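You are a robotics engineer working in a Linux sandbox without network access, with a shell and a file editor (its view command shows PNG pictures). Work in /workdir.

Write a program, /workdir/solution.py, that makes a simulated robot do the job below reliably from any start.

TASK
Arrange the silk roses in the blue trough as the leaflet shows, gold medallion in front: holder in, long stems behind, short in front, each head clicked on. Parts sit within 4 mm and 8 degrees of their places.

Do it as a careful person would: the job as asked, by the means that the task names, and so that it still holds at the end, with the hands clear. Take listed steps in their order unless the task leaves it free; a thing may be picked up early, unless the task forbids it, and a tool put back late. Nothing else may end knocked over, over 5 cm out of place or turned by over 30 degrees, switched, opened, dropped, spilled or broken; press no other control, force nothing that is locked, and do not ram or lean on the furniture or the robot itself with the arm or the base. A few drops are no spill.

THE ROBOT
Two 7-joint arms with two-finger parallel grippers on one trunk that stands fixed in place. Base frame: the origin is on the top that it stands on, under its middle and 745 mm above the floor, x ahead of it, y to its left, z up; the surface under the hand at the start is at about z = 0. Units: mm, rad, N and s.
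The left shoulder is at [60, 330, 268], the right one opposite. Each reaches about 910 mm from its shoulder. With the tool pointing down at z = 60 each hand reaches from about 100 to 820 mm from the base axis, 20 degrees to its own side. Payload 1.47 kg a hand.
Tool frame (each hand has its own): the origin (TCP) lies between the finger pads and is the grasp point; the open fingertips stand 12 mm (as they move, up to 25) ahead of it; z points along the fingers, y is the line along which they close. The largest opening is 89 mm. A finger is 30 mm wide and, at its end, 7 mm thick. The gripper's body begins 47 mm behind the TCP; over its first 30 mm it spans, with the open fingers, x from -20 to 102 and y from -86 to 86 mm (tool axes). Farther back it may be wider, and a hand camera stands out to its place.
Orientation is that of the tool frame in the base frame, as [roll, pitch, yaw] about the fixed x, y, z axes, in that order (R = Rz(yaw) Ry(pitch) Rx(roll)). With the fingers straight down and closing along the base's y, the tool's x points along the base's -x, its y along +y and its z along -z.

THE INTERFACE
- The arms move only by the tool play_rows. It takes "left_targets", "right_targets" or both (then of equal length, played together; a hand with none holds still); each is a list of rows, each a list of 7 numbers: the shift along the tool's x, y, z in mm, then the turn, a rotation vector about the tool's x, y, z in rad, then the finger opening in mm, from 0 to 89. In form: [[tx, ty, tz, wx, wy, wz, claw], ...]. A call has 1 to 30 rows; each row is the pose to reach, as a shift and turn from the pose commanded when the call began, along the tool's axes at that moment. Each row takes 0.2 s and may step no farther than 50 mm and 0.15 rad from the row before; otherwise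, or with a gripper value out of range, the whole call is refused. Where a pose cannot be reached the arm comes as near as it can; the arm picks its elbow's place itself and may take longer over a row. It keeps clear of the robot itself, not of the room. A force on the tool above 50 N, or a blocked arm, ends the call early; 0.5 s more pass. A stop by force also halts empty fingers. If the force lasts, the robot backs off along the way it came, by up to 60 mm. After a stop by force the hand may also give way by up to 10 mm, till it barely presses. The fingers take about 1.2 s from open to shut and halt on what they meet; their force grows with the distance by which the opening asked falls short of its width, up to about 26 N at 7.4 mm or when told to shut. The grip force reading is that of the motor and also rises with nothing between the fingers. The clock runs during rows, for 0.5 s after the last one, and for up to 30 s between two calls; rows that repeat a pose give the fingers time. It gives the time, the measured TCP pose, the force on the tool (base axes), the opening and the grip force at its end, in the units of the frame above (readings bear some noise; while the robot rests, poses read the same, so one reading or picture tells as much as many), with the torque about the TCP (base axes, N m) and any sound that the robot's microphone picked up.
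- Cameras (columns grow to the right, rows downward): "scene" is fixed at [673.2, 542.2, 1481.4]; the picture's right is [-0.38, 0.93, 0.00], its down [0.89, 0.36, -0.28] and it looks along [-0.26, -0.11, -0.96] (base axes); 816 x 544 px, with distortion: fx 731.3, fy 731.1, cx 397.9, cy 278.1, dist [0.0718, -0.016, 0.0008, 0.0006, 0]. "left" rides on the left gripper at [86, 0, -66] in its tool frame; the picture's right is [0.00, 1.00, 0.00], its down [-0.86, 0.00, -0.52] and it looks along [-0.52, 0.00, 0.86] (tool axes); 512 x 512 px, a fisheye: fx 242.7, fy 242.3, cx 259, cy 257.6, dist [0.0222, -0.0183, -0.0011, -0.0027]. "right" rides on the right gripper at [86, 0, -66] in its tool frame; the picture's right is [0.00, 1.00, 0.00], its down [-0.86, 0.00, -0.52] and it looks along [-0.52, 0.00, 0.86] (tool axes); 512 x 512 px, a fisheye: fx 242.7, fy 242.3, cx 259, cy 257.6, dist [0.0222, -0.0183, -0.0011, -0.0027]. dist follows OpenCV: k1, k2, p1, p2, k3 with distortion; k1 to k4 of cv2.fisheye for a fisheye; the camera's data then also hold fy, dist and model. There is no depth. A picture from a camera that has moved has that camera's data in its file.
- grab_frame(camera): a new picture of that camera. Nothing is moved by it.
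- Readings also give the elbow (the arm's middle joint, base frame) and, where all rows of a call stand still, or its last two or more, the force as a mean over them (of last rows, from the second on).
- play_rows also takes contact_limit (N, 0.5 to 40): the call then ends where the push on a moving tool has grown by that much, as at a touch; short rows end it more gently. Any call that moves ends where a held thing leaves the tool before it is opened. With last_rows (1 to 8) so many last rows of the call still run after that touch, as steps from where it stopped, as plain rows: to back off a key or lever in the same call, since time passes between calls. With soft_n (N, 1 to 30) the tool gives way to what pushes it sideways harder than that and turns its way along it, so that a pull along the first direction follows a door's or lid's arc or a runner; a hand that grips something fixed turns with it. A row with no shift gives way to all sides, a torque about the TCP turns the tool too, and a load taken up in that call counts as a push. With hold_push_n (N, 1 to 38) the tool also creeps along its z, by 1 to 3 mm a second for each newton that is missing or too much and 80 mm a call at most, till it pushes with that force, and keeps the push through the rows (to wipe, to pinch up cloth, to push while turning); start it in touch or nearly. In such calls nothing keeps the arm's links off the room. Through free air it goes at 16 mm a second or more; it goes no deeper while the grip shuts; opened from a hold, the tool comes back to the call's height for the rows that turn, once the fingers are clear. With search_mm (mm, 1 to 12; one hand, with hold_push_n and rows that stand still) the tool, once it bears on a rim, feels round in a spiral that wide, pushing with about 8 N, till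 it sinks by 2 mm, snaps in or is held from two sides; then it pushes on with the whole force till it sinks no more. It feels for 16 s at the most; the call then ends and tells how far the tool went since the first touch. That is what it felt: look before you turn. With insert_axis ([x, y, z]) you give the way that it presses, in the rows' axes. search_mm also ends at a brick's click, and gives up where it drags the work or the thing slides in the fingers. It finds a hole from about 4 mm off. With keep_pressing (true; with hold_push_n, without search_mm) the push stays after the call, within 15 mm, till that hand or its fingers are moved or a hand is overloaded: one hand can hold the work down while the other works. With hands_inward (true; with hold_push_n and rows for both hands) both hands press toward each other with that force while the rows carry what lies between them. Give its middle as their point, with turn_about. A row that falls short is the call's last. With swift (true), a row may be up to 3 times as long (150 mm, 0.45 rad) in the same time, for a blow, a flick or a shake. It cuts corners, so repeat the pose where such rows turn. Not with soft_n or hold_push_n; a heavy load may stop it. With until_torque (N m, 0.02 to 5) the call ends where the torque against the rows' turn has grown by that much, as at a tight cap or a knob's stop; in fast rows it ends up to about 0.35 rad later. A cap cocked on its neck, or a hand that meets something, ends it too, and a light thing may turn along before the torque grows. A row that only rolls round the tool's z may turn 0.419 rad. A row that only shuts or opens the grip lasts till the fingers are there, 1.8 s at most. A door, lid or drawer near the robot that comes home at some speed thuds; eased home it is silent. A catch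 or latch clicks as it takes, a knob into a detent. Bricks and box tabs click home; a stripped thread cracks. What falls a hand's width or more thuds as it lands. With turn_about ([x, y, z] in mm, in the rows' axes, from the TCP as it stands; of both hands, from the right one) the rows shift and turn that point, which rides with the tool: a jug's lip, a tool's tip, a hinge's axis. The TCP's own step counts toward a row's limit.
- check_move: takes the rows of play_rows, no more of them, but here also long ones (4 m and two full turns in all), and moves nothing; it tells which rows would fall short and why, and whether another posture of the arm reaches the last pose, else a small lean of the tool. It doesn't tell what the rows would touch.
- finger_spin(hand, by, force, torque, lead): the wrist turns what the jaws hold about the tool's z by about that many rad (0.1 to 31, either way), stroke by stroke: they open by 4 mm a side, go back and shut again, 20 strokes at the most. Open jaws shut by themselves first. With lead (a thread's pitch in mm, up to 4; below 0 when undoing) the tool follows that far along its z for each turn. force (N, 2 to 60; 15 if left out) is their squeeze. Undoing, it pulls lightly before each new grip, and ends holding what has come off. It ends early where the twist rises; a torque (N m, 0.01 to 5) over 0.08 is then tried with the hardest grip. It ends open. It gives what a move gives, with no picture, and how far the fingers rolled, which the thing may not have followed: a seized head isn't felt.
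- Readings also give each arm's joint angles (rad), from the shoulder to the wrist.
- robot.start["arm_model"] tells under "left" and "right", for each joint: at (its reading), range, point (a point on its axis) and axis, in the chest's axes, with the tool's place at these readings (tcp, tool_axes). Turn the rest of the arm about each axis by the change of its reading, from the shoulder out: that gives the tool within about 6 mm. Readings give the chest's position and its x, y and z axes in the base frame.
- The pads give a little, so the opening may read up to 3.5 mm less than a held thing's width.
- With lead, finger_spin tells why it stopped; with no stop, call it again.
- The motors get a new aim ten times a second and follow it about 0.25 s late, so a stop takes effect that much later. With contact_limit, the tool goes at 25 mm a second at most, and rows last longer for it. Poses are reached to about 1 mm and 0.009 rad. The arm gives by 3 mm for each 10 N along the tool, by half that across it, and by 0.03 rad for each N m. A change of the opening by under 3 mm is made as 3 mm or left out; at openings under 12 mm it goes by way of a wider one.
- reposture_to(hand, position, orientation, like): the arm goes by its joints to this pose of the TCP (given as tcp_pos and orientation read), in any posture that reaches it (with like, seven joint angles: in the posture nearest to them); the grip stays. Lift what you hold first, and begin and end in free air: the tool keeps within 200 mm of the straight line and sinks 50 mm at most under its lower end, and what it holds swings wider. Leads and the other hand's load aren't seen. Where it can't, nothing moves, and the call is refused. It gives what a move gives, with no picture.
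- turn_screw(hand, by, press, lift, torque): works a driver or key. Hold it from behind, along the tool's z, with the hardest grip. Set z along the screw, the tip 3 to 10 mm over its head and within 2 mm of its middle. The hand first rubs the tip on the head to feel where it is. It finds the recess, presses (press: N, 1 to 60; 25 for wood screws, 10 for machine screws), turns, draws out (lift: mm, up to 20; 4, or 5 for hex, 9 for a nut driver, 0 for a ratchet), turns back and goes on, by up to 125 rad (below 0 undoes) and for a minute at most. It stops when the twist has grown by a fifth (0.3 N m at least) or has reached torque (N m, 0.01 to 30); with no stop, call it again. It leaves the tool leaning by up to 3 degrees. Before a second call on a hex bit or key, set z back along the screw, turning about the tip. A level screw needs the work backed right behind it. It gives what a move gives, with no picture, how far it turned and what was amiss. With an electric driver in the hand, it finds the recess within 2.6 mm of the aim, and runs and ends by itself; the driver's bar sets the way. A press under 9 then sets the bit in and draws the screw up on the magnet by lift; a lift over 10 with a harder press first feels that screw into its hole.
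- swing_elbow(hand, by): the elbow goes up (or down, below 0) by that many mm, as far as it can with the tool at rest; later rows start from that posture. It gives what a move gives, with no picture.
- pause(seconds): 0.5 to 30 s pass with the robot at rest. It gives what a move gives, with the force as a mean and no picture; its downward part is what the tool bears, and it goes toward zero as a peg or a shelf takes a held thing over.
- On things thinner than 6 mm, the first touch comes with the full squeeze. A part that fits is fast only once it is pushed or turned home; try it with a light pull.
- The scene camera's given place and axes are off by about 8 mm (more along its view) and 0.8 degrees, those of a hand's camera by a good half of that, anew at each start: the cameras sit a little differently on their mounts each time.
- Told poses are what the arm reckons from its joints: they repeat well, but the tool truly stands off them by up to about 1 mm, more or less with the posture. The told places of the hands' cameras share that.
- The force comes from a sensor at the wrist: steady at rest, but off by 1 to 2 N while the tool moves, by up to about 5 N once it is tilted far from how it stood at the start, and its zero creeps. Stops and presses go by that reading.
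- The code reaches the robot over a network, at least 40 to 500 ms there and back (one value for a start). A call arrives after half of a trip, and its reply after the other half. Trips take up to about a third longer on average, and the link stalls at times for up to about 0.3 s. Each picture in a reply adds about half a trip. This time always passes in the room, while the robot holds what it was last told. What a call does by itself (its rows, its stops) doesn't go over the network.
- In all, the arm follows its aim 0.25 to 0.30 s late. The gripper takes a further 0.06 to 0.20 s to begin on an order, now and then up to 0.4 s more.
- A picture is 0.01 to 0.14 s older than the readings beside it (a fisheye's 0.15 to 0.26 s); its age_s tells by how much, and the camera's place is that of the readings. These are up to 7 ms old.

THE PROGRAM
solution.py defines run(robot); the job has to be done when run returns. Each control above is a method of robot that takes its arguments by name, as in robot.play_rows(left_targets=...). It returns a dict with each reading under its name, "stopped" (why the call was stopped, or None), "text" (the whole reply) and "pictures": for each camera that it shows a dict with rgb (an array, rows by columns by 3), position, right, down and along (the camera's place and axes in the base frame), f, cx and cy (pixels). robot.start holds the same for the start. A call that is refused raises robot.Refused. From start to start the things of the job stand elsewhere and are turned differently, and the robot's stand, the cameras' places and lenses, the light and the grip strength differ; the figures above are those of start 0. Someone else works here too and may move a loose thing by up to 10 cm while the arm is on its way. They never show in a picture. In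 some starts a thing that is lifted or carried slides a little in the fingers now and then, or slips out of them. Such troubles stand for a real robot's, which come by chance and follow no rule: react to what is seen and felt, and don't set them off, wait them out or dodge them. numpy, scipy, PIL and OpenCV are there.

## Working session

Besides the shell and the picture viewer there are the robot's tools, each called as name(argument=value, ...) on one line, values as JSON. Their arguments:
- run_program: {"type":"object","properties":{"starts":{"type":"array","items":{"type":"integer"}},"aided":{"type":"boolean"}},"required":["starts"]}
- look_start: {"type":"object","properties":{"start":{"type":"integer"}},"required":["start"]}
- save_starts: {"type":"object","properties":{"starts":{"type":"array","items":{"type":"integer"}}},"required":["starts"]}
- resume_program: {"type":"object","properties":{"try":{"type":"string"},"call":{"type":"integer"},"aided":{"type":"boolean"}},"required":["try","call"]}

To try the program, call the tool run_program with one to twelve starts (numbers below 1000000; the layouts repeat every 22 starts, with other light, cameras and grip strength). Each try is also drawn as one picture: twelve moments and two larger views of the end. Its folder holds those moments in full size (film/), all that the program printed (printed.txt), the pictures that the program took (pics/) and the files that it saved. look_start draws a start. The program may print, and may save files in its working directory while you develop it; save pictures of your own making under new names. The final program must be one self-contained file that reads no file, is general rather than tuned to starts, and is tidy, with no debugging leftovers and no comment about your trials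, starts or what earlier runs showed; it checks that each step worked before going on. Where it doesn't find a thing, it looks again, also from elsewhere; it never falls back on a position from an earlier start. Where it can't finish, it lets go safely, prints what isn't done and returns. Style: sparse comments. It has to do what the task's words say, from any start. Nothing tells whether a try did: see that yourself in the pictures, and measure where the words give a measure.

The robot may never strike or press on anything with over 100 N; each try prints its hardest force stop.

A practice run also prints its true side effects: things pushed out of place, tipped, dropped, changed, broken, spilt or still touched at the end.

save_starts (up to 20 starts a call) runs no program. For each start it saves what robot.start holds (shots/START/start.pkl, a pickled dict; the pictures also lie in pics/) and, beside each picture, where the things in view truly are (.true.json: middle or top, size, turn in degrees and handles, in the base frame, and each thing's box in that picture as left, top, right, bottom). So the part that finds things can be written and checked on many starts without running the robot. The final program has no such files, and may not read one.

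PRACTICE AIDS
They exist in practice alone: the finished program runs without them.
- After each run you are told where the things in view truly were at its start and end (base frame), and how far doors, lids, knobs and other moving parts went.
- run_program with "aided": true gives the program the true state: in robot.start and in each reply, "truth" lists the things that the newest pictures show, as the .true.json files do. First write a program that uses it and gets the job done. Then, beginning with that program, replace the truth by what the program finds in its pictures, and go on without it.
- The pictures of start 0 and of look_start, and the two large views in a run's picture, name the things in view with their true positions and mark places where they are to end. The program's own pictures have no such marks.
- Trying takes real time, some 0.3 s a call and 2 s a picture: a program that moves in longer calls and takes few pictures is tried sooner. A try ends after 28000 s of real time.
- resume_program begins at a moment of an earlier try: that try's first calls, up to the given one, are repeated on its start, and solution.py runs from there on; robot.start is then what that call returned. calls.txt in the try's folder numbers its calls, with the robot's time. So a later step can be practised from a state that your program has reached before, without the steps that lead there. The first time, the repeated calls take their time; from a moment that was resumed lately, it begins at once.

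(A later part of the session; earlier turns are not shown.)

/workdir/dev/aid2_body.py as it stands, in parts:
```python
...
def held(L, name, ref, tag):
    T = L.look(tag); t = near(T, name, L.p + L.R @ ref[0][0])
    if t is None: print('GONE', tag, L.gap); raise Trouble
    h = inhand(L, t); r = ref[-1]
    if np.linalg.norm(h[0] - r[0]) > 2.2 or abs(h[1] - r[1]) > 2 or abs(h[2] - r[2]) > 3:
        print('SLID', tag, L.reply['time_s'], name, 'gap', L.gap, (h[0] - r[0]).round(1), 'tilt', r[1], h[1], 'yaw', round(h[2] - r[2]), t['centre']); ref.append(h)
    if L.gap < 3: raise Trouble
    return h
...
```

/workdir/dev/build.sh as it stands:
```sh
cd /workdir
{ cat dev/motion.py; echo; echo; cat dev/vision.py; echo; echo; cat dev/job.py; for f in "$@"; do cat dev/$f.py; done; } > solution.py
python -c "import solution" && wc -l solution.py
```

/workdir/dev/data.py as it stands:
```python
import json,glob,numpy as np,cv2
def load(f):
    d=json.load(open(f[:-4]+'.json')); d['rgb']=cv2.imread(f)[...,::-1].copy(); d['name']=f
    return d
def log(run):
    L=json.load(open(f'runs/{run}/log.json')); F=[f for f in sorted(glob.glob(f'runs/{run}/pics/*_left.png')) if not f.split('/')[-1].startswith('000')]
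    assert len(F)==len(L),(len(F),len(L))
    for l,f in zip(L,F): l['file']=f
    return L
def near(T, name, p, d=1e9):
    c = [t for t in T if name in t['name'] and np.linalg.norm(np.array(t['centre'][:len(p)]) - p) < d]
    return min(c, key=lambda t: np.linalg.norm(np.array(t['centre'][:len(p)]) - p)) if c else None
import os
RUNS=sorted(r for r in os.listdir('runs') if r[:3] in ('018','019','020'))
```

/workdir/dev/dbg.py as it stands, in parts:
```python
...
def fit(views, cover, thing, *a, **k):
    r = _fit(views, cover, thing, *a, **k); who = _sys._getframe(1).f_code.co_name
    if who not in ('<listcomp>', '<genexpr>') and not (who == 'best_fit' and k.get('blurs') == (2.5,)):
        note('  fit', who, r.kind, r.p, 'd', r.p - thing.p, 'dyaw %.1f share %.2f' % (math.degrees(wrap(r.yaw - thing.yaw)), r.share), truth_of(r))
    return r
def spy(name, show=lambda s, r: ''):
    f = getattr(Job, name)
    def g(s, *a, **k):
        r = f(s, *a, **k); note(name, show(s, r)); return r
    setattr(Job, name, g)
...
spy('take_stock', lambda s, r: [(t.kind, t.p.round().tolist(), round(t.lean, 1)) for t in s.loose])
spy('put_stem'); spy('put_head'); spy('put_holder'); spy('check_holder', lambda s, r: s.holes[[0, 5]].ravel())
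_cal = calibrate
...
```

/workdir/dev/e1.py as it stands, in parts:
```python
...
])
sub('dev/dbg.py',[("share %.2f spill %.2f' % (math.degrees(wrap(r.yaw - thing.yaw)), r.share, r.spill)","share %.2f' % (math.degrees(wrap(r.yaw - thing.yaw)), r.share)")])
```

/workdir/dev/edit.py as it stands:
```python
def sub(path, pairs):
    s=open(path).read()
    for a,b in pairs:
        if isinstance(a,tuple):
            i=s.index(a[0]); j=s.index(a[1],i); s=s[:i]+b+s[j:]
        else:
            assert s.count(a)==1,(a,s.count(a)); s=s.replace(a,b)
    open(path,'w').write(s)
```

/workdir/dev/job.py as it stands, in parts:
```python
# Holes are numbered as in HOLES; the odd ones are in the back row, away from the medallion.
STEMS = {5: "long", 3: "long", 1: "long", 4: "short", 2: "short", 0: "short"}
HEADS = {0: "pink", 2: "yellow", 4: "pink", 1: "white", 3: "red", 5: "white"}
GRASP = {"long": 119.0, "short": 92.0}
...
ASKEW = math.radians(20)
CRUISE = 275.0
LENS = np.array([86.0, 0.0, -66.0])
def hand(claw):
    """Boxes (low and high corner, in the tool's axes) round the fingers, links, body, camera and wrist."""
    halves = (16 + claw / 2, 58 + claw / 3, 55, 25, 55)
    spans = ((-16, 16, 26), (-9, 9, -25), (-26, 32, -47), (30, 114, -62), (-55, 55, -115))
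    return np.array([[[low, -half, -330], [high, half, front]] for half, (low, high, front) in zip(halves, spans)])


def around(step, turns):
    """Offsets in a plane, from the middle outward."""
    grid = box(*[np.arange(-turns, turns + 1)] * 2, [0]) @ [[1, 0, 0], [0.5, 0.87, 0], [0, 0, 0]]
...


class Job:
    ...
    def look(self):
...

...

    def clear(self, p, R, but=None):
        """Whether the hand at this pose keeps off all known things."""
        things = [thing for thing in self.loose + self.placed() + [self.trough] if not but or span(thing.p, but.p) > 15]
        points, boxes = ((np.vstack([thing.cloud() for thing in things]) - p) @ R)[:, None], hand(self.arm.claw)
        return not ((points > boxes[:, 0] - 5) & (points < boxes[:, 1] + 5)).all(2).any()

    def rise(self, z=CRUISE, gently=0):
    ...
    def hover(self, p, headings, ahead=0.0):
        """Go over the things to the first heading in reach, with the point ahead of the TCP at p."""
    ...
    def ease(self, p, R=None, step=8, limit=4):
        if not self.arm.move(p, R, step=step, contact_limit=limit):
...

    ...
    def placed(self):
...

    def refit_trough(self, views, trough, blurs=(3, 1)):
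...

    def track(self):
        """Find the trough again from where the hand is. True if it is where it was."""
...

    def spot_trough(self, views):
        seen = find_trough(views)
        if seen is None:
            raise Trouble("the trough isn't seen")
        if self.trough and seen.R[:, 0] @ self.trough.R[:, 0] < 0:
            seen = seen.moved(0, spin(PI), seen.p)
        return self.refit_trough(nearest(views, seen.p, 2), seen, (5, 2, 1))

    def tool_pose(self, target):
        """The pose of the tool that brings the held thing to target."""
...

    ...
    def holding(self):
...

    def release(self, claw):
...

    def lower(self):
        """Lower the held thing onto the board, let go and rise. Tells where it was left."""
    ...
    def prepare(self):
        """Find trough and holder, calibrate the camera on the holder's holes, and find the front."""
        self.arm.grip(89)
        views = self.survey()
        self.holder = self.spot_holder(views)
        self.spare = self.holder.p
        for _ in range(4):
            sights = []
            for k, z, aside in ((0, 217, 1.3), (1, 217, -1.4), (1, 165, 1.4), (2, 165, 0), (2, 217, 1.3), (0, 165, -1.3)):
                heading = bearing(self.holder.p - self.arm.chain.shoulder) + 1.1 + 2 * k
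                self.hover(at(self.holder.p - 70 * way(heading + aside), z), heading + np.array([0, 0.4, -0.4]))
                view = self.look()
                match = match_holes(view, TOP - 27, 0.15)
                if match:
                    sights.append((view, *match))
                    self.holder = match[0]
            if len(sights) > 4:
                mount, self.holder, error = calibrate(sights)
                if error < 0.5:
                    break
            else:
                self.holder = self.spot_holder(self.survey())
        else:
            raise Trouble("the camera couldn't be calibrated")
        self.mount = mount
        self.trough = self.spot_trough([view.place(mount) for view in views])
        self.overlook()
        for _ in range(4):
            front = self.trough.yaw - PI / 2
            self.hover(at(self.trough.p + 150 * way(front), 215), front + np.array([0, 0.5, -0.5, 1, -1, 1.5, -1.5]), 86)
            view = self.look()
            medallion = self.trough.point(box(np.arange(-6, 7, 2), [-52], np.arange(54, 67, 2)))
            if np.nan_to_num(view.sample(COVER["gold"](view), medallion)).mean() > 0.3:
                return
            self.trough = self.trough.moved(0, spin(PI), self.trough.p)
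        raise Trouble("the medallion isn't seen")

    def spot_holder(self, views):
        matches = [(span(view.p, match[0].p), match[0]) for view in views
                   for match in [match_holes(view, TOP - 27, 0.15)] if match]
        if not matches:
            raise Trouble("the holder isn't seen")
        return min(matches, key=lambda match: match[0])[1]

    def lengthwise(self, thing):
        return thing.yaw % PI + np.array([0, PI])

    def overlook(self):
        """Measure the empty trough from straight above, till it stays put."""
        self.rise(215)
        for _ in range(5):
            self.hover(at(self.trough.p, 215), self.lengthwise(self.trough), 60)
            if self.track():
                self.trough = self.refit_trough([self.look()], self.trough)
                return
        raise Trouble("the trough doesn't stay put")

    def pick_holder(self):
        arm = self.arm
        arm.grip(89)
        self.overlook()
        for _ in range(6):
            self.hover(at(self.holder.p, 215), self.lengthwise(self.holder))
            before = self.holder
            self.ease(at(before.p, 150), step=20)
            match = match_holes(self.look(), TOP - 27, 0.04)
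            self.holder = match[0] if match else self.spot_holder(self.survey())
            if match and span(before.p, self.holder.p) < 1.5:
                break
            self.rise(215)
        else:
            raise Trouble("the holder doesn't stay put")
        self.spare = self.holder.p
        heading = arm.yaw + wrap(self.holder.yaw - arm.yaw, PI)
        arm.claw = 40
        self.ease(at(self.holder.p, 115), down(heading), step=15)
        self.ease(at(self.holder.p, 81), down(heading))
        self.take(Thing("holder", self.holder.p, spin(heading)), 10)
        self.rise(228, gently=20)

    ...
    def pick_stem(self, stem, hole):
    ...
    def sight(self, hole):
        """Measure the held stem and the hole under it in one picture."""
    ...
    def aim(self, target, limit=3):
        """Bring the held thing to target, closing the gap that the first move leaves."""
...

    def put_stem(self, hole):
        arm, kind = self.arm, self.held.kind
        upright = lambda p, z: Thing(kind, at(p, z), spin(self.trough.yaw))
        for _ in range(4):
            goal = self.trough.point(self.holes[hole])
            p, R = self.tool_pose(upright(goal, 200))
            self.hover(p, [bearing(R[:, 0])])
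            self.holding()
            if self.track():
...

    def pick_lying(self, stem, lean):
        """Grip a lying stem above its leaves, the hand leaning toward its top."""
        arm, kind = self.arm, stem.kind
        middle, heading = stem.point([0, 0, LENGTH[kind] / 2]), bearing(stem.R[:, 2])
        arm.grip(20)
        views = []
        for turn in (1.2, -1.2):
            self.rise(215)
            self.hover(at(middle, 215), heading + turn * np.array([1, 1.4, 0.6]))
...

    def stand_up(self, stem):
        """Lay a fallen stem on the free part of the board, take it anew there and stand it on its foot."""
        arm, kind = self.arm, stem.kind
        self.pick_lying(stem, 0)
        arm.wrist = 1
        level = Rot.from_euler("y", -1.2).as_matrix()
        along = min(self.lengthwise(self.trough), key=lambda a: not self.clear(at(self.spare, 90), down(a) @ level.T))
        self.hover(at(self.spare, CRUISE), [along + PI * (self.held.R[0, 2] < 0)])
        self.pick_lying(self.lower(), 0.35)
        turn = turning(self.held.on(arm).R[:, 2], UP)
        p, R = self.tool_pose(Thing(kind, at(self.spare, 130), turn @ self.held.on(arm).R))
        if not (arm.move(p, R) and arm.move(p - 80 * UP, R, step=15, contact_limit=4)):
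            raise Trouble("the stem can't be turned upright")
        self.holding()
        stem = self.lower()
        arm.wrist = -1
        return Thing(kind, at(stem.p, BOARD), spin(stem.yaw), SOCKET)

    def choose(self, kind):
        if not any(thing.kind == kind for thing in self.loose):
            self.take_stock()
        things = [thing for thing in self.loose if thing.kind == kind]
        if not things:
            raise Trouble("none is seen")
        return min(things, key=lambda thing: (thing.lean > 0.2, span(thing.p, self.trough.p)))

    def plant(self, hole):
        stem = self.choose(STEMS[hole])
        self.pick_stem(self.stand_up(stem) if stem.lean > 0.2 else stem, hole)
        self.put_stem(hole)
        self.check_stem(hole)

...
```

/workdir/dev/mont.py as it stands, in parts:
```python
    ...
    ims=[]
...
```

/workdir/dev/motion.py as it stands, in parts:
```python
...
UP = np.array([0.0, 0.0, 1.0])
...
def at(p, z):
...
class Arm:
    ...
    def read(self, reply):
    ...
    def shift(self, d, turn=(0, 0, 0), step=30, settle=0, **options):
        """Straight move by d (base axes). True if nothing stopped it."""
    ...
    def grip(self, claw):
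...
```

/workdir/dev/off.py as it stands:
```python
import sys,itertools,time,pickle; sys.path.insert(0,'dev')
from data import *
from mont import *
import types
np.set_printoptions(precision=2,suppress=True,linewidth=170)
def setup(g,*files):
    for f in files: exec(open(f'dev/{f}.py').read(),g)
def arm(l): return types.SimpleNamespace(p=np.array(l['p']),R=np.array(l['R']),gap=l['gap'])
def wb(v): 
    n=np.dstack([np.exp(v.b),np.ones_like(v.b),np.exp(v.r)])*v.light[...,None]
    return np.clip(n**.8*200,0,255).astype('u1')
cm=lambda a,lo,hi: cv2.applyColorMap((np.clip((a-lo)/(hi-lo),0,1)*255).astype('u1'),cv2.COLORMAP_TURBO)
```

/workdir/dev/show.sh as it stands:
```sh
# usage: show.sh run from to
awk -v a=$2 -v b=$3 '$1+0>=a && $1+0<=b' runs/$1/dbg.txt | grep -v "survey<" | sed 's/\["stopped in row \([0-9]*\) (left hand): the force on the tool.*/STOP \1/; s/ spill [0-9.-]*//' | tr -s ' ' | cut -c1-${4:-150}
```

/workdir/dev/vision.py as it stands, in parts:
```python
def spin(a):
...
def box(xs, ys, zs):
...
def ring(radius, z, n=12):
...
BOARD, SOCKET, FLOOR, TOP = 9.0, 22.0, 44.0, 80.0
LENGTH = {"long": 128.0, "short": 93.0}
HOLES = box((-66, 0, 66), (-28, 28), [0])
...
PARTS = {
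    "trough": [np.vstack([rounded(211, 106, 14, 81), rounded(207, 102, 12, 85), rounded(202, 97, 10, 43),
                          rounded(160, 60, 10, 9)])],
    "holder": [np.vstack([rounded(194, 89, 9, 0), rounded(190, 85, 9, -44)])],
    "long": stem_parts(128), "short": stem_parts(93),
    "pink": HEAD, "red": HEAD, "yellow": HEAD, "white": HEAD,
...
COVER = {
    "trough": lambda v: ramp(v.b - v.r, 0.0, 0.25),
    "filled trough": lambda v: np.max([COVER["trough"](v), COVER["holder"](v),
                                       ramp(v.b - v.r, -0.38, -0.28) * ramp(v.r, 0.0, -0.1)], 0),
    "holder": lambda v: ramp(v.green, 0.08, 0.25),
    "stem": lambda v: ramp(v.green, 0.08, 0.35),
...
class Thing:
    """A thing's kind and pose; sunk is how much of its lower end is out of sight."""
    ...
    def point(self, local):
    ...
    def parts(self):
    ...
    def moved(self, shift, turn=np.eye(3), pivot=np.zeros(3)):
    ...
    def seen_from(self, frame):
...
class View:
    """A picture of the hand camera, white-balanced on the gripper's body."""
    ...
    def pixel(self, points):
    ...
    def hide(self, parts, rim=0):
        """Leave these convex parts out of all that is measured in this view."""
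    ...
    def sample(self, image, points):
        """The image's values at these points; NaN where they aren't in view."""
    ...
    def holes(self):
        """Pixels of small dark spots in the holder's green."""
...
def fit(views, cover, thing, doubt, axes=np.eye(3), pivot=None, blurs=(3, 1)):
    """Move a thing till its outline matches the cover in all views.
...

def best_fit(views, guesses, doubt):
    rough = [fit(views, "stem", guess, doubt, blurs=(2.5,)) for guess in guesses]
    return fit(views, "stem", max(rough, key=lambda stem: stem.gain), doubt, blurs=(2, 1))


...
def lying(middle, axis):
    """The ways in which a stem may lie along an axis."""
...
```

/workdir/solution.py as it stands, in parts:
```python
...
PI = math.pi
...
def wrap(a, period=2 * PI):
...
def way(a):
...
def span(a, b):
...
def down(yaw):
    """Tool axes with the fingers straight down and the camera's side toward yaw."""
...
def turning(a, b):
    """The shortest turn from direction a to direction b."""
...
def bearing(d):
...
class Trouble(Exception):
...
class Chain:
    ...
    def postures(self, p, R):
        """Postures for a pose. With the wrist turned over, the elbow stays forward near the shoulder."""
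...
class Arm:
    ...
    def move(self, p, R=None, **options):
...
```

```bash
cd /workdir && sh dev/show.sh 025_start124 431 487; awk '$2>445 && $2<475' runs/025_start124/calls.txt; sh dev/show.sh 025_start126 531 580;  awk '$2>555 && $2<580' runs/025_start126/calls.txt
```

```text
 431.1 look 54 pick_lying<stand_up [455.6 360.2 110.1] -2.75 19.5
 431.1 fit best_fit long [455.21 423.35 24.84] d [-0.18 0.17 0.27] dyaw 0.1 share 0.93 err [0.38 1.59 1.41] yaw 0.1 tilt 94.9/95
 446.6 X [456.9 320.7 38. ] [-0.5 0.6 1.6] STOP 11
 448.8 take long [-91.67 0. 48.02] gap 8.0
 464.3 X [455.1 351.1 109. ] [ 4. -1. 0.5] STOP 13
 469.7 lower long [455.13 329.65 7.76] lean 0.2
 486.7 look 55 pick_stem<plant [454.4 329.4 230.2] -2.34 23.7
 486.7 TROUBLE the stem isn't where it was
230 446.6 s play_rows
231 448.8 s play_rows
232 450.3 s play_rows
233 452.7 s play_rows
234 455.7 s play_rows
235 459.6 s play_rows
236 461.1 s play_rows
237 464.3 s play_rows
238 465.8 s play_rows
239 467.8 s play_rows
240 469.7 s play_rows
 531.1 look 63 pick_lying<stand_up [445.8 276.2 110.9] 0.37 20.3
 531.1 fit best_fit short [445.18 228.37 14.28] d [ 0.03 -0.24 -0.02] dyaw -0.0 share 0.93 err [-0.21 -1.48 1.93] yaw 0.5 tilt 83.0/84
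 549.6 take short [-77.59 -0. 54.99] gap 8.2
 567.1 X [444.1 299.3 101.5] [-0.9 -2.1 1.2] STOP 14
 573.3 lower short [444.26 313.58 7.47] lean 0.1
288 557.8 s play_rows
289 561.8 s play_rows
290 563.6 s play_rows
291 567.1 s play_rows
292 569.0 s play_rows
293 571.2 s play_rows
294 573.3 s play_rows
295 575.4 s reposture_to
```

```bash
cd /workdir && cat dev/motion.py > solution.py && cat >> solution.py <<'E'

def run(robot):
    np.set_printoptions(precision=2,suppress=True)
    class A(Arm):
        def __init__(s): s.robot,s.side,s.claw=robot,'left',0; s.read(robot.start)
    arm=A()
    def see(tag):
        r=robot.grab_frame(camera='left'); 
        print(tag,arm.p,arm.force,arm.gap,np.degrees(Rot.from_matrix(arm.R).as_euler('xyz')),[(t['centre'],t['tilt'],t['yaw']) for t in r['truth'] if 'stem' in t['name'] and t['centre'][0]>430 and t['centre'][1]>200 and 'holder' not in t['name']])
    see('held')
    arm.grip(14); see('14')
    arm.read(robot.pause(seconds=2)); see('14')
    arm.grip(28); see('28')
    arm.read(robot.pause(seconds=2)); see('28')
    arm.shift(40*UP,step=6); see('up')
E
echo ok
```

```text
ok
```

resume_program(try="025_start124", call=237, aided=true)

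```text
start 124: the program ran to its end; ended at 478 s after 11 calls; force stops 0; side effects: none; picture: runs/026_start124/film.png
truly, at the start (base frame, mm): blue flower trough middle [311.0, 327.0, 47.0], turned 91.0 degrees; green stem holder middle [456.0, 330.0, 43.0], turned 91.0 degrees; long rose stem middle [281.0, -20.0, 22.0], turned 55.0 degrees; long rose stem middle [291.0, 72.0, 73.0], turned -179.0 degrees; long rose stem middle [289.0, 147.0, 73.0], turned -179.0 degrees; short rose stem middle [422.0, 0.0, 56.0], turned -179.0 degrees; short rose stem middle [421.0, 74.0, 56.0], turned -179.0 degrees; short rose stem middle [419.0, 149.0, 56.0], turned -179.0 degrees; white silk rose middle [411.0, 586.0, 42.0], turned 91.0 degrees; red silk rose middle [292.0, 502.0, 42.0], turned 91.0 degrees; white silk rose middle [289.0, 666.0, 42.0], turned 91.0 degrees; pink silk rose middle [412.0, 504.0, 42.0], turned 91.0 degrees; yellow silk rose middle [409.0, 668.0, 42.0], turned 91.0 degrees; pink silk rose middle [291.0, 584.0, 42.0], turned 91.0 degrees; brown work board middle [356.0, 328.0, 16.0], turned 91.0 degrees
truly, at the end (base frame, mm): blue flower trough middle [311.0, 327.0, 47.0], turned 91.0 degrees; green stem holder middle [312.0, 326.0, 70.0], turned 91.0 degrees; long rose stem middle [453.0, 330.0, 73.0], turned 0.0 degrees; long rose stem middle [284.0, 326.0, 108.0], turned 91.0 degrees; long rose stem middle [283.0, 392.0, 108.0], turned 90.0 degrees; short rose stem middle [423.0, -1.0, 56.0], turned -179.0 degrees; short rose stem middle [421.0, 74.0, 56.0], turned -179.0 degrees; short rose stem middle [420.0, 149.0, 56.0], turned -179.0 degrees; red silk rose middle [292.0, 502.0, 42.0], turned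 91.0 degrees; white silk rose middle [289.0, 666.0, 42.0], turned 91.0 degrees; yellow silk rose middle [409.0, 668.0, 42.0], turned 91.0 degrees; pink silk rose middle [291.0, 584.0, 42.0], turned 91.0 degrees; brown work board middle [356.0, 328.0, 16.0], turned 91.0 degrees
held [454.9 351.1 110.5] [ 3.9 -0.4  0.5] 8.0 [179.34 -74.48 -88.69] [([455.0, 328.0, 73.0], 1, 0.0)]
14 [454.9 351.1 110.4] [ 4.1 -0.6 -0.4] 13.4 [179.39 -74.48 -88.69] [([453.0, 330.0, 73.0], 2, 0.0)]
14 [454.9 351.1 110.4] [ 4.  -0.3 -0.2] 13.4 [179.39 -74.48 -88.69] [([453.0, 330.0, 73.0], 2, 0.0)]
28 [454.9 351.1 110.4] [ 4.2 -0.5 -0.1] 27.5 [179.39 -74.48 -88.69] [([453.0, 330.0, 73.0], 2, 0.0)]
28 [454.9 351.1 110.4] [ 4.1 -0.4 -0.3] 27.5 [179.39 -74.48 -88.69] [([453.0, 330.0, 73.0], 2, 0.0)]
up [454.6 351.7 150.2] [ 3.8 -0.7 -0.6] 27.5 [179.28 -74.48 -88.58] [([453.0, 330.0, 73.0], 2, 0.0)]
```

```bash
cd /workdir && ls runs/026_start124/pics | tr '\n' ' '; python - <<'E'
import cv2,glob,numpy as np
F=sorted(glob.glob('runs/026_start124/pics/*_left.png'))
ims=[cv2.imread(f) for f in F if not f.split('/')[-1].startswith('000')]
a=ims[0]; b=cv2.resize(ims[0][230:430,180:340],None,fx=2.56,fy=2.56,interpolation=cv2.INTER_CUBIC); c=cv2.resize(ims[3][230:430,180:340],None,fx=2.56,fy=2.56,interpolation=cv2.INTER_CUBIC)
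cv2.imwrite('v/a.png',np.hstack([a,b,c]))
E
```

```text
281_left.json 281_left.png 283_left.json 283_left.png 285_left.json 285_left.png 287_left.json 287_left.png 289_left.json 289_left.png 291_left.json 291_left.png 
```

View /workdir/v/a.png

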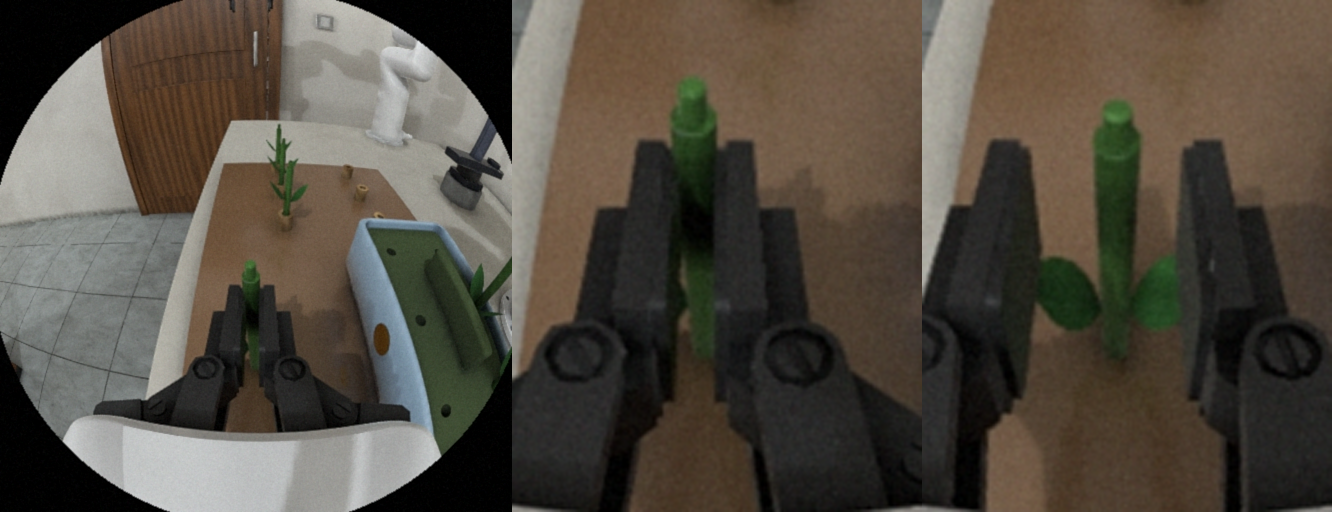

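```bash
cd /workdir && cat > dev/w11.py <<'E'
from off import *
setup(globals(),'motion','vision')
L=log('025_start124'); mount=np.array(L[54]['mount'])
a=Thing('x',[454.9,351.1,110.5],Rot.from_euler('xyz',[179.34,-74.48,-88.69],degrees=True).as_matrix()); a.gap=8.0
v=View(load('runs/026_start124/pics/281_left.png'),a,mount)
ims=[]
for yaw in (0,):
  for taper in (3.7,3.0,2.4):
    PARTS['long'][0]=np.vstack([ring(taper,0),ring(3.7,5),ring(3.7,120)])
    s=Thing('long',[454.9,329.65,9.2],spin(yaw))
    f=fit([v],'stem',s,(2,0.4,2,0.012,0.03,0),a.R,a.p+15*a.R[:,2],(2,1))
    print(taper,f.p,f.point([0,0,64]),np.degrees(f.lean),f.share)
    im=cm(COVER['stem'](v),0,1); im[~v.open]//=3
    S=4; m=cv2.resize(im[245:395,215:295],None,fx=S,fy=S,interpolation=cv2.INTER_NEAREST)
    for t,col in ((s,(255,255,255)),(f,(0,255,0))):
        for part in t.parts(): cv2.polylines(m,[cv2.convexHull(((v.pixel(part)-[215,245]+.5)*S).astype(np.int32))],True,col,1)
    ims.append(m)
cv2.imwrite('v/a.png',np.hstack(ims))
E
python dev/w11.py
```

```text
3.7 [456.27 328.75   7.73] [456.51 327.7   71.72] 0.9682368150479124 0.85070425
3.0 [456.23 329.32   7.32] [456.5  327.79  71.3 ] 1.3886004400003236 0.85105574
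2.4 [456.21 330.13   7.92] [456.48 328.44  71.9 ] 1.534607282603911 0.847966
```

View /workdir/v/a.png

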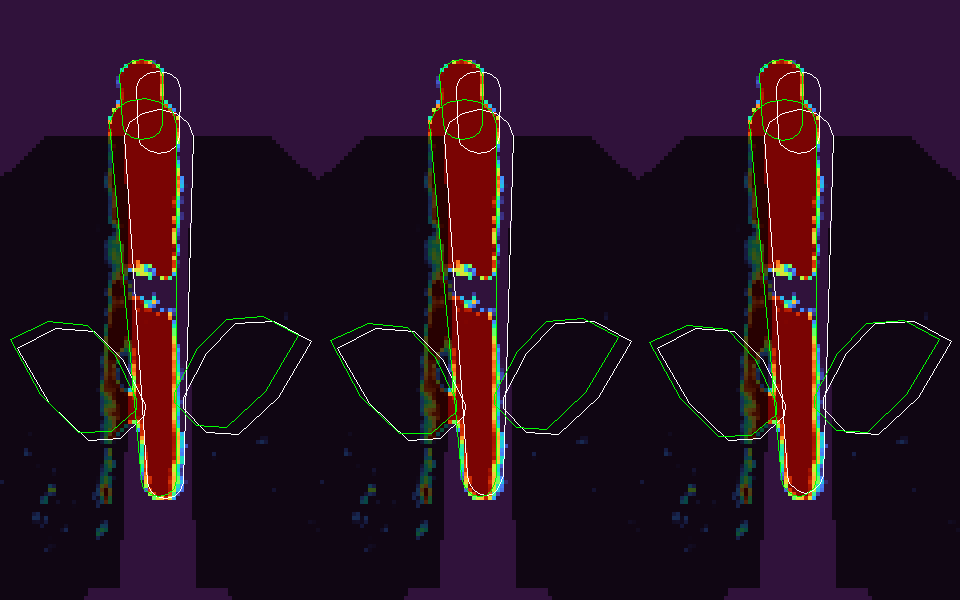

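```bash
cd /workdir && cat > dev/pk2.py <<'E'
import sys,re,numpy as np
np.set_printoptions(precision=1,suppress=True)
nums=lambda s:[np.array(x.split(),float) for x in re.findall(r'\[([-0-9. e]+)\]',s)]
for run in sys.argv[1:]:
    on=False; ys=[]; res=[]
    for ln in open(f'runs/{run}/dbg.txt'):
        if ' sight hole' in ln: ys.append(nums(ln)[1][1])
        if re.search(' take (pink|red|white|yellow)',ln): on=True; out=[]; kind=ln.split()[2]
        if not on: continue
        if 'track<put_head' in ln: yaw=float(ln.split()[-2])
        if ' aim ' in ln: out.append(nums(ln)[0])
        if ln.rstrip().endswith('put_head'):
            on=False; R=np.array([[np.cos(yaw),np.sin(yaw)],[np.sin(yaw),-np.cos(yaw)]]); res.append('%s%s'%(kind[0],-R@(out[-1]-out[0])[:2]))
    if ys: print(run,'stem y %.1f'%np.mean(ys),*res)
E
python dev/pk2.py $(ls runs | grep "^02[45]")
```

```text
024_start28 stem y 0.4 p[0. 0.] y[1.3 0.2] p[0. 0.]
024_start36 stem y 0.9 p[0. 0.] y[0. 0.] p[0.8 1.2] w[ 0.9 -0.2] w[-2.1  2.2]
024_start37 stem y 0.5 p[0. 0.] y[0. 0.] p[0. 0.] w[ 2.4 -1.5] r[1.8 0.6] w[ 2.5 -0.2]
024_start38 stem y 1.5 p[1.8 0.3] y[0. 0.] p[0. 0.] w[0. 0.] r[0. 0.] w[-1.4  0.7]
025_start110 stem y -0.2 p[0. 0.] y[0. 0.] p[0. 0.] w[-2.1 -0.3] r[-3.   0.2] w[-1.2  0.9]
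025_start112 stem y 0.6 p[-1.8 -0.5] y[0. 0.] p[-1.8  0.3] w[-1.8 -0.2] r[0.6 1.5] w[-0.4  1.6]
025_start119 stem y 0.2 p[0. 0.] y[1.1 0.8] p[-1.2  0.3] w[0. 0.] r[-1. -0.] w[-1.3 -0.8]
025_start124 stem y 0.1 p[0. 0.] y[0. 0.] p[0. 0.] r[-1.3  1.1] w[0. 0.]
025_start126 stem y -0.0 p[0. 0.] y[0. 0.] p[0. 0.] w[0. 0.] r[-2.2  1.5] w[0. 0.]
025_start127 stem y 0.0 p[0. 0.] y[-1.5 -0.6] p[0. 0.] w[0. 0.] r[0.8 1.3] w[0. 0.]
025_start128 stem y 0.0 p[0. 0.] y[-1.8  0.5] p[0. 0.] w[0. 0.] r[ 2.2 -1.4] w[0. 0.]
```

```bash
cd /workdir && cat > dev/w12.py <<'E'
from off import *
setup(globals(),'motion','vision')
def bf(views,guesses,doubt,bl):
    rough=[fit(views,"stem",g,doubt,blurs=bl) for g in guesses]
    return fit(views,"stem",max(rough,key=lambda s:s.gain),doubt,blurs=(2,1)),rough
L=log('025_start124')
V=[View(load(l['file']),arm(l),np.array(l['mount'])) for l in L[43:45]]
T=near(L[43]['truth'],'long',[455,360]); print(T['centre'],T['tilt'])
ax=np.array([0,-np.sin(np.radians(84.6)),np.cos(np.radians(84.6))]); ax=spin(0.02)@ax; mid=np.array([454.82,423.11,26.77])+64*ax
for a in (ax,at(ax,0)):
  for bl in ((2.5,),(5,),(5,2.5)):
    t=time.time(); s,r=bf(V,lying(mid,a/np.linalg.norm(a)),(8,8,8,.5,.5,.5),bl); print(bl,s.kind,s.point([0,0,LENGTH[s.kind]/2]),np.degrees(s.lean),s.share,np.array([x.gain for x in r])*1e3,time.time()-t)
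E
python dev/w12.py
```

```text
[449.0, 353.0, 18.0] 95
(2.5,) short [448.31 372.68  20.55] 95.50507349294087 0.8776989 [41.39 30.31 20.34 12.45 18.77 19.54 43.17 31.   17.47 19.75 15.17 19.05] 0.8504083156585693
(5,) long [449.32 355.38  18.98] 94.77425245109346 0.9267211 [58.7  64.82 59.9  41.79 40.25 43.44 42.21 45.79 42.4  41.19 36.99 39.73] 1.1925303936004639
(5, 2.5) long [449.3  355.38  18.98] 94.54894291913851 0.92626584 [64.83 65.25 60.14 44.57 44.66 44.34 43.79 48.08 43.9  41.97 40.1  40.91] 1.904207468032837
(2.5,) long [449.36 355.51  19.01] 95.28157271356982 0.89997977 [59.26 30.16 17.58 -1.37 20.14 33.68 35.96 31.5  20.88 37.11  7.06 35.41] 0.8755552768707275
(5,) long [449.3  355.35  19.05] 95.02926624360255 0.92597264 [59.41 64.9  59.75 42.19 41.35 43.38 42.31 45.68 42.6  41.33 37.02 40.12] 1.0887398719787598
(5, 2.5) long [449.32 355.41  18.96] 95.01528418388692 0.9276798 [60.   65.26 59.93 44.78 45.09 44.25 43.67 48.25 44.01 41.91 40.18 43.2 ] 1.861276626586914
```

```bash
cd /workdir && cat > dev/e3.py <<'E'
import sys; sys.path.insert(0,'dev')
from edit import sub
sub('dev/vision.py',[
 ('''def best_fit(views, guesses, doubt):
    rough = [fit(views, "stem", guess, doubt, blurs=(2.5,)) for guess in guesses]''','''def best_fit(views, guesses, doubt):
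    rough = [fit(views, "stem", guess, doubt, blurs=(doubt[0] / 1.6,)) for guess in guesses]'''),
])
sub('dev/dbg.py',[("k.get('blurs') == (2.5,)","len(k.get('blurs')) == 1"),("spy('put_stem');","spy('peck', lambda s, r: r); spy('put_stem'); spy('stand_up');")])
sub('dev/job.py',[
 ('STEMS = {5: "long", 3: "long", 1: "long", 4: "short", 2: "short", 0: "short"}','STEMS = {3: "long", 5: "long", 1: "long", 2: "short", 4: "short", 0: "short"}'),
 (('''        self.overlook()
        for _ in range(4):
            front''','    def spot_holder('),'''        self.overlook()
        self.find_front()

    def find_front(self):
        """Look at the trough's far side: it bears the medallion, or it is plain blue and is the back."""
        if self.trough.R[:, 1] @ (self.trough.p - self.arm.chain.shoulder) > 0:
            self.trough = self.trough.moved(0, spin(PI), self.trough.p)
        middle, plain = self.trough.point(box(np.arange(-6, 7, 2), [-52], np.arange(54, 67, 2))), 0
        for aside in (0, 50, -50, 90, -90):
            self.hover(self.trough.point([aside, -150, 215]), self.trough.yaw - PI / 2 + np.array([0, 0.5, -0.5, 1, -1]), 86)
            view = self.look()
            gold, blue = (np.nan_to_num(view.sample(COVER[cover](view), middle)).mean() for cover in ("gold", "trough"))
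            if gold > 0.3:
                return
            plain += blue > 0.6
            if plain == 2:
                self.trough = self.trough.moved(0, spin(PI), self.trough.p)
                return
        raise Trouble("the medallion isn't seen")

'''),
 (('    def put_stem(','    def pick_lying('),'''    def approach(self, pose):
        """Hover at pose(), a place and its headings, till the trough is found where it was."""
        for _ in range(4):
            self.hover(*pose())
            if self.held:
                self.holding()
            if self.track():
                return
        raise Trouble("the trough doesn't stay put")

    def peck(self, hole, goal, yaw, rings):
        """Try the held stem at goal and round about it till it sinks in, and let go. False if it doesn't."""
        arm, kind = self.arm, self.held.kind
        level, touched = TOP + 7, False
        for offset in [np.zeros(3)] + around(0.9, rings):
            self.aim(Thing(kind, at(goal + spin(arm.yaw) @ offset, level), spin(yaw)))
            arm.shift((TOP - 8 - level) * UP, step=2, contact_limit=2.5)
            if not arm.stopped:
                arm.shift((FLOOR - 7 - self.held.on(arm).p[2]) * UP, step=5, contact_limit=4)
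            self.holding()
            foot = self.held.on(arm).p
            if foot[2] < TOP - 12:
                self.release(24)
                self.stems[hole] = Thing(kind, at(foot, FLOOR), spin(yaw), TOP - FLOOR).seen_from(self.trough)
                return True
            if not touched or foot[2] > TOP + 0.5:
                # The touch tells how far along the line of sight the foot is.
                ray, touched = self.held.p - LENS, True
                self.held = self.held.moved(ray * (TOP - foot[2]) / (arm.R @ ray)[2])
            level = self.held.on(arm).p[2] + 2.5
            arm.shift(2.5 * UP)
        return False

    def put_stem(self, hole):
        def over(goal, z):
            return self.tool_pose(Thing(self.held.kind, at(goal, z), self.trough.R))

        def pose():
            p, R = over(self.trough.point(self.holes[hole]), 200)
            return p, [bearing(R[:, 0])]

        self.approach(pose)
        goal = self.trough.point(self.holes[hole])
        for rings in (1, 2, 3):
            for _ in range(2):
                self.ease(*over(goal, TOP + 28), step=12)
                before, goal = self.held, self.sight(hole)
                if np.linalg.norm(before.p - self.held.p) < 2:
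                    break
            if self.peck(hole, goal, self.trough.yaw, rings):
                return
        raise Trouble("the stem doesn't go into its hole")

    def check_stem(self, hole):
        """Look down on a stem in its hole, and turn it if its leaves don't run along the trough."""
        arm, stem = self.arm, self.stems[hole].on(self.trough)
        others = [part for thing in self.placed() if span(thing.p, stem.p) > 10 for part in thing.parts()]
        for turns in (3, 2, 1, 0):
            self.rise(225)
            arm.move(at(stem.p, 225) - LENS[0] * way(arm.yaw))
            view = self.look().hide(others, 2)
            guesses = [stem.moved(0, spin(turn), stem.p) for turn in (0, PI / 3, -PI / 3)]
            seen = max((fit([view], "stem on holder", guess, (0.7, 0.7, 0, 0, 0, 0.3)) for guess in guesses), key=lambda s: s.gain)
            if seen.share < 0.5:
                del self.stems[hole]
                raise Trouble("the stem isn't in its hole")
            error = wrap(self.trough.yaw - seen.yaw, PI)
            self.stems[hole] = stem.moved(0, spin(seen.yaw - stem.yaw), stem.p).seen_from(self.trough)
            if not turns or abs(error) < 0.075:
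                return
            end = min(self.lengthwise(self.trough) - np.sign(error) * ASKEW, key=lambda a: self.strain(at(stem.p, 225), a - error / 2))
            self.hover(at(stem.p, 225), [end - error])
            self.ease(at(stem.p, FLOOR + GRASP[stem.kind]), down(end - error))
            arm.grip(0)
            arm.move(arm.p, down(end), contact_limit=6)
            arm.grip(24)

'''),
 ('''    def clear(self, p, R, but=None):''','''    def strain(self, p, heading):
        """How far the last joint is turned at this pose."""
        return min((abs(q[6]) for q in self.arm.chain.postures(p, down(heading)) if q[5] * self.arm.wrist > 0), default=PI)

    def clear(self, p, R, but=None):'''),
 (('    def stand_up(','    def choose('),'''    def stand_up(self, stem, hole):
        """Lay a fallen stem on the free part of the board, take it anew there and put it in with a level hand."""
        arm = self.arm
        self.approach(lambda: (at(self.trough.p, CRUISE), self.lengthwise(self.trough), 60))
        self.pick_lying(stem, 0)
        arm.wrist = 1
        along = self.trough.yaw + PI * (HOLES[hole, 0] > 0)
        self.hover(at(self.spare, CRUISE), [along + PI * (self.held.R[0, 2] < 0)])
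        self.pick_lying(self.lower(), 0.35)
        upright = turning(self.held.on(arm).R[:, 2], UP) @ self.held.on(arm).R
        if not arm.move(*self.tool_pose(Thing(stem.kind, at(self.spare, 150), upright))):
            raise Trouble("the stem can't be turned upright")
        self.holding()
        seen = fit([self.look()], "stem", self.held.on(arm), (2, 0.4, 2, 0.012, 0.03, 0), arm.R, arm.p + 15 * arm.R[:, 2], (2, 1))
        self.held, goal = seen.seen_from(arm), self.trough.point(self.holes[hole])
        poses = [self.tool_pose(Thing(stem.kind, at(goal, z), spin(seen.yaw))) for z in (150, TOP + 10, FLOOR)]
        if not self.clear(*poses[2]):
            raise Trouble("there is no room for the hand at the hole")
        self.ease(*poses[0], step=20, limit=6)
        self.ease(*poses[1], step=12)
        if not self.peck(hole, goal, seen.yaw, 4):
            raise Trouble("the stem doesn't go into its hole")
        self.rise(gently=50)
        arm.wrist = -1
        self.hover(at(goal, CRUISE), self.lengthwise(self.trough), 86)

'''),
 ('''        self.pick_stem(self.stand_up(stem) if stem.lean > 0.2 else stem, hole)
        self.put_stem(hole)
''','''        if stem.lean > 0.2:
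            self.stand_up(stem, hole)
        else:
            self.pick_stem(stem, hole)
            self.put_stem(hole)
'''),
 ('''        for _ in range(4):
            goal = self.stems[hole].on(self.trough).p
            self.hover(at(goal, CRUISE), self.trough.yaw + self.held.yaw + np.array([0, PI, 0.7, -0.7]))
            self.holding()
            if self.track():
                break
        R = arm.R.copy()
''','''        self.approach(lambda: (at(self.stems[hole].on(self.trough).p, CRUISE),
                               self.trough.yaw + self.held.yaw + np.array([0, PI, 0.7, -0.7])))
        goal, R = self.stems[hole].on(self.trough).p, arm.R.copy()
'''),
 (('''        self.rise(215)
        for _ in range(5):
            self.hover(at(self.trough.p, 215)''','    def pick_holder('),'''        self.rise(215)
        self.approach(lambda: (at(self.trough.p, 215), self.lengthwise(self.trough), 60))
        self.trough = self.refit_trough([self.look()], self.trough)

'''),
 ('"""Measure the empty trough from straight above, till it stays put."""','"""Measure the empty trough from straight above."""'),
])
s=open('dev/job.py').read()
i=s.index('    def approach('); j=s.index('    def peck(')
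blk=s[i:j]; s=s[:i]+s[j:]; k=s.index('    def spot_trough('); s=s[:k]+blk+s[k:]
open('dev/job.py','w').write(s)
E
python dev/e3.py; sh dev/build.sh dbg; python -c "import ast;ast.parse(open('/workdir/solution.py').read())"
```

```text
1202 solution.py
```

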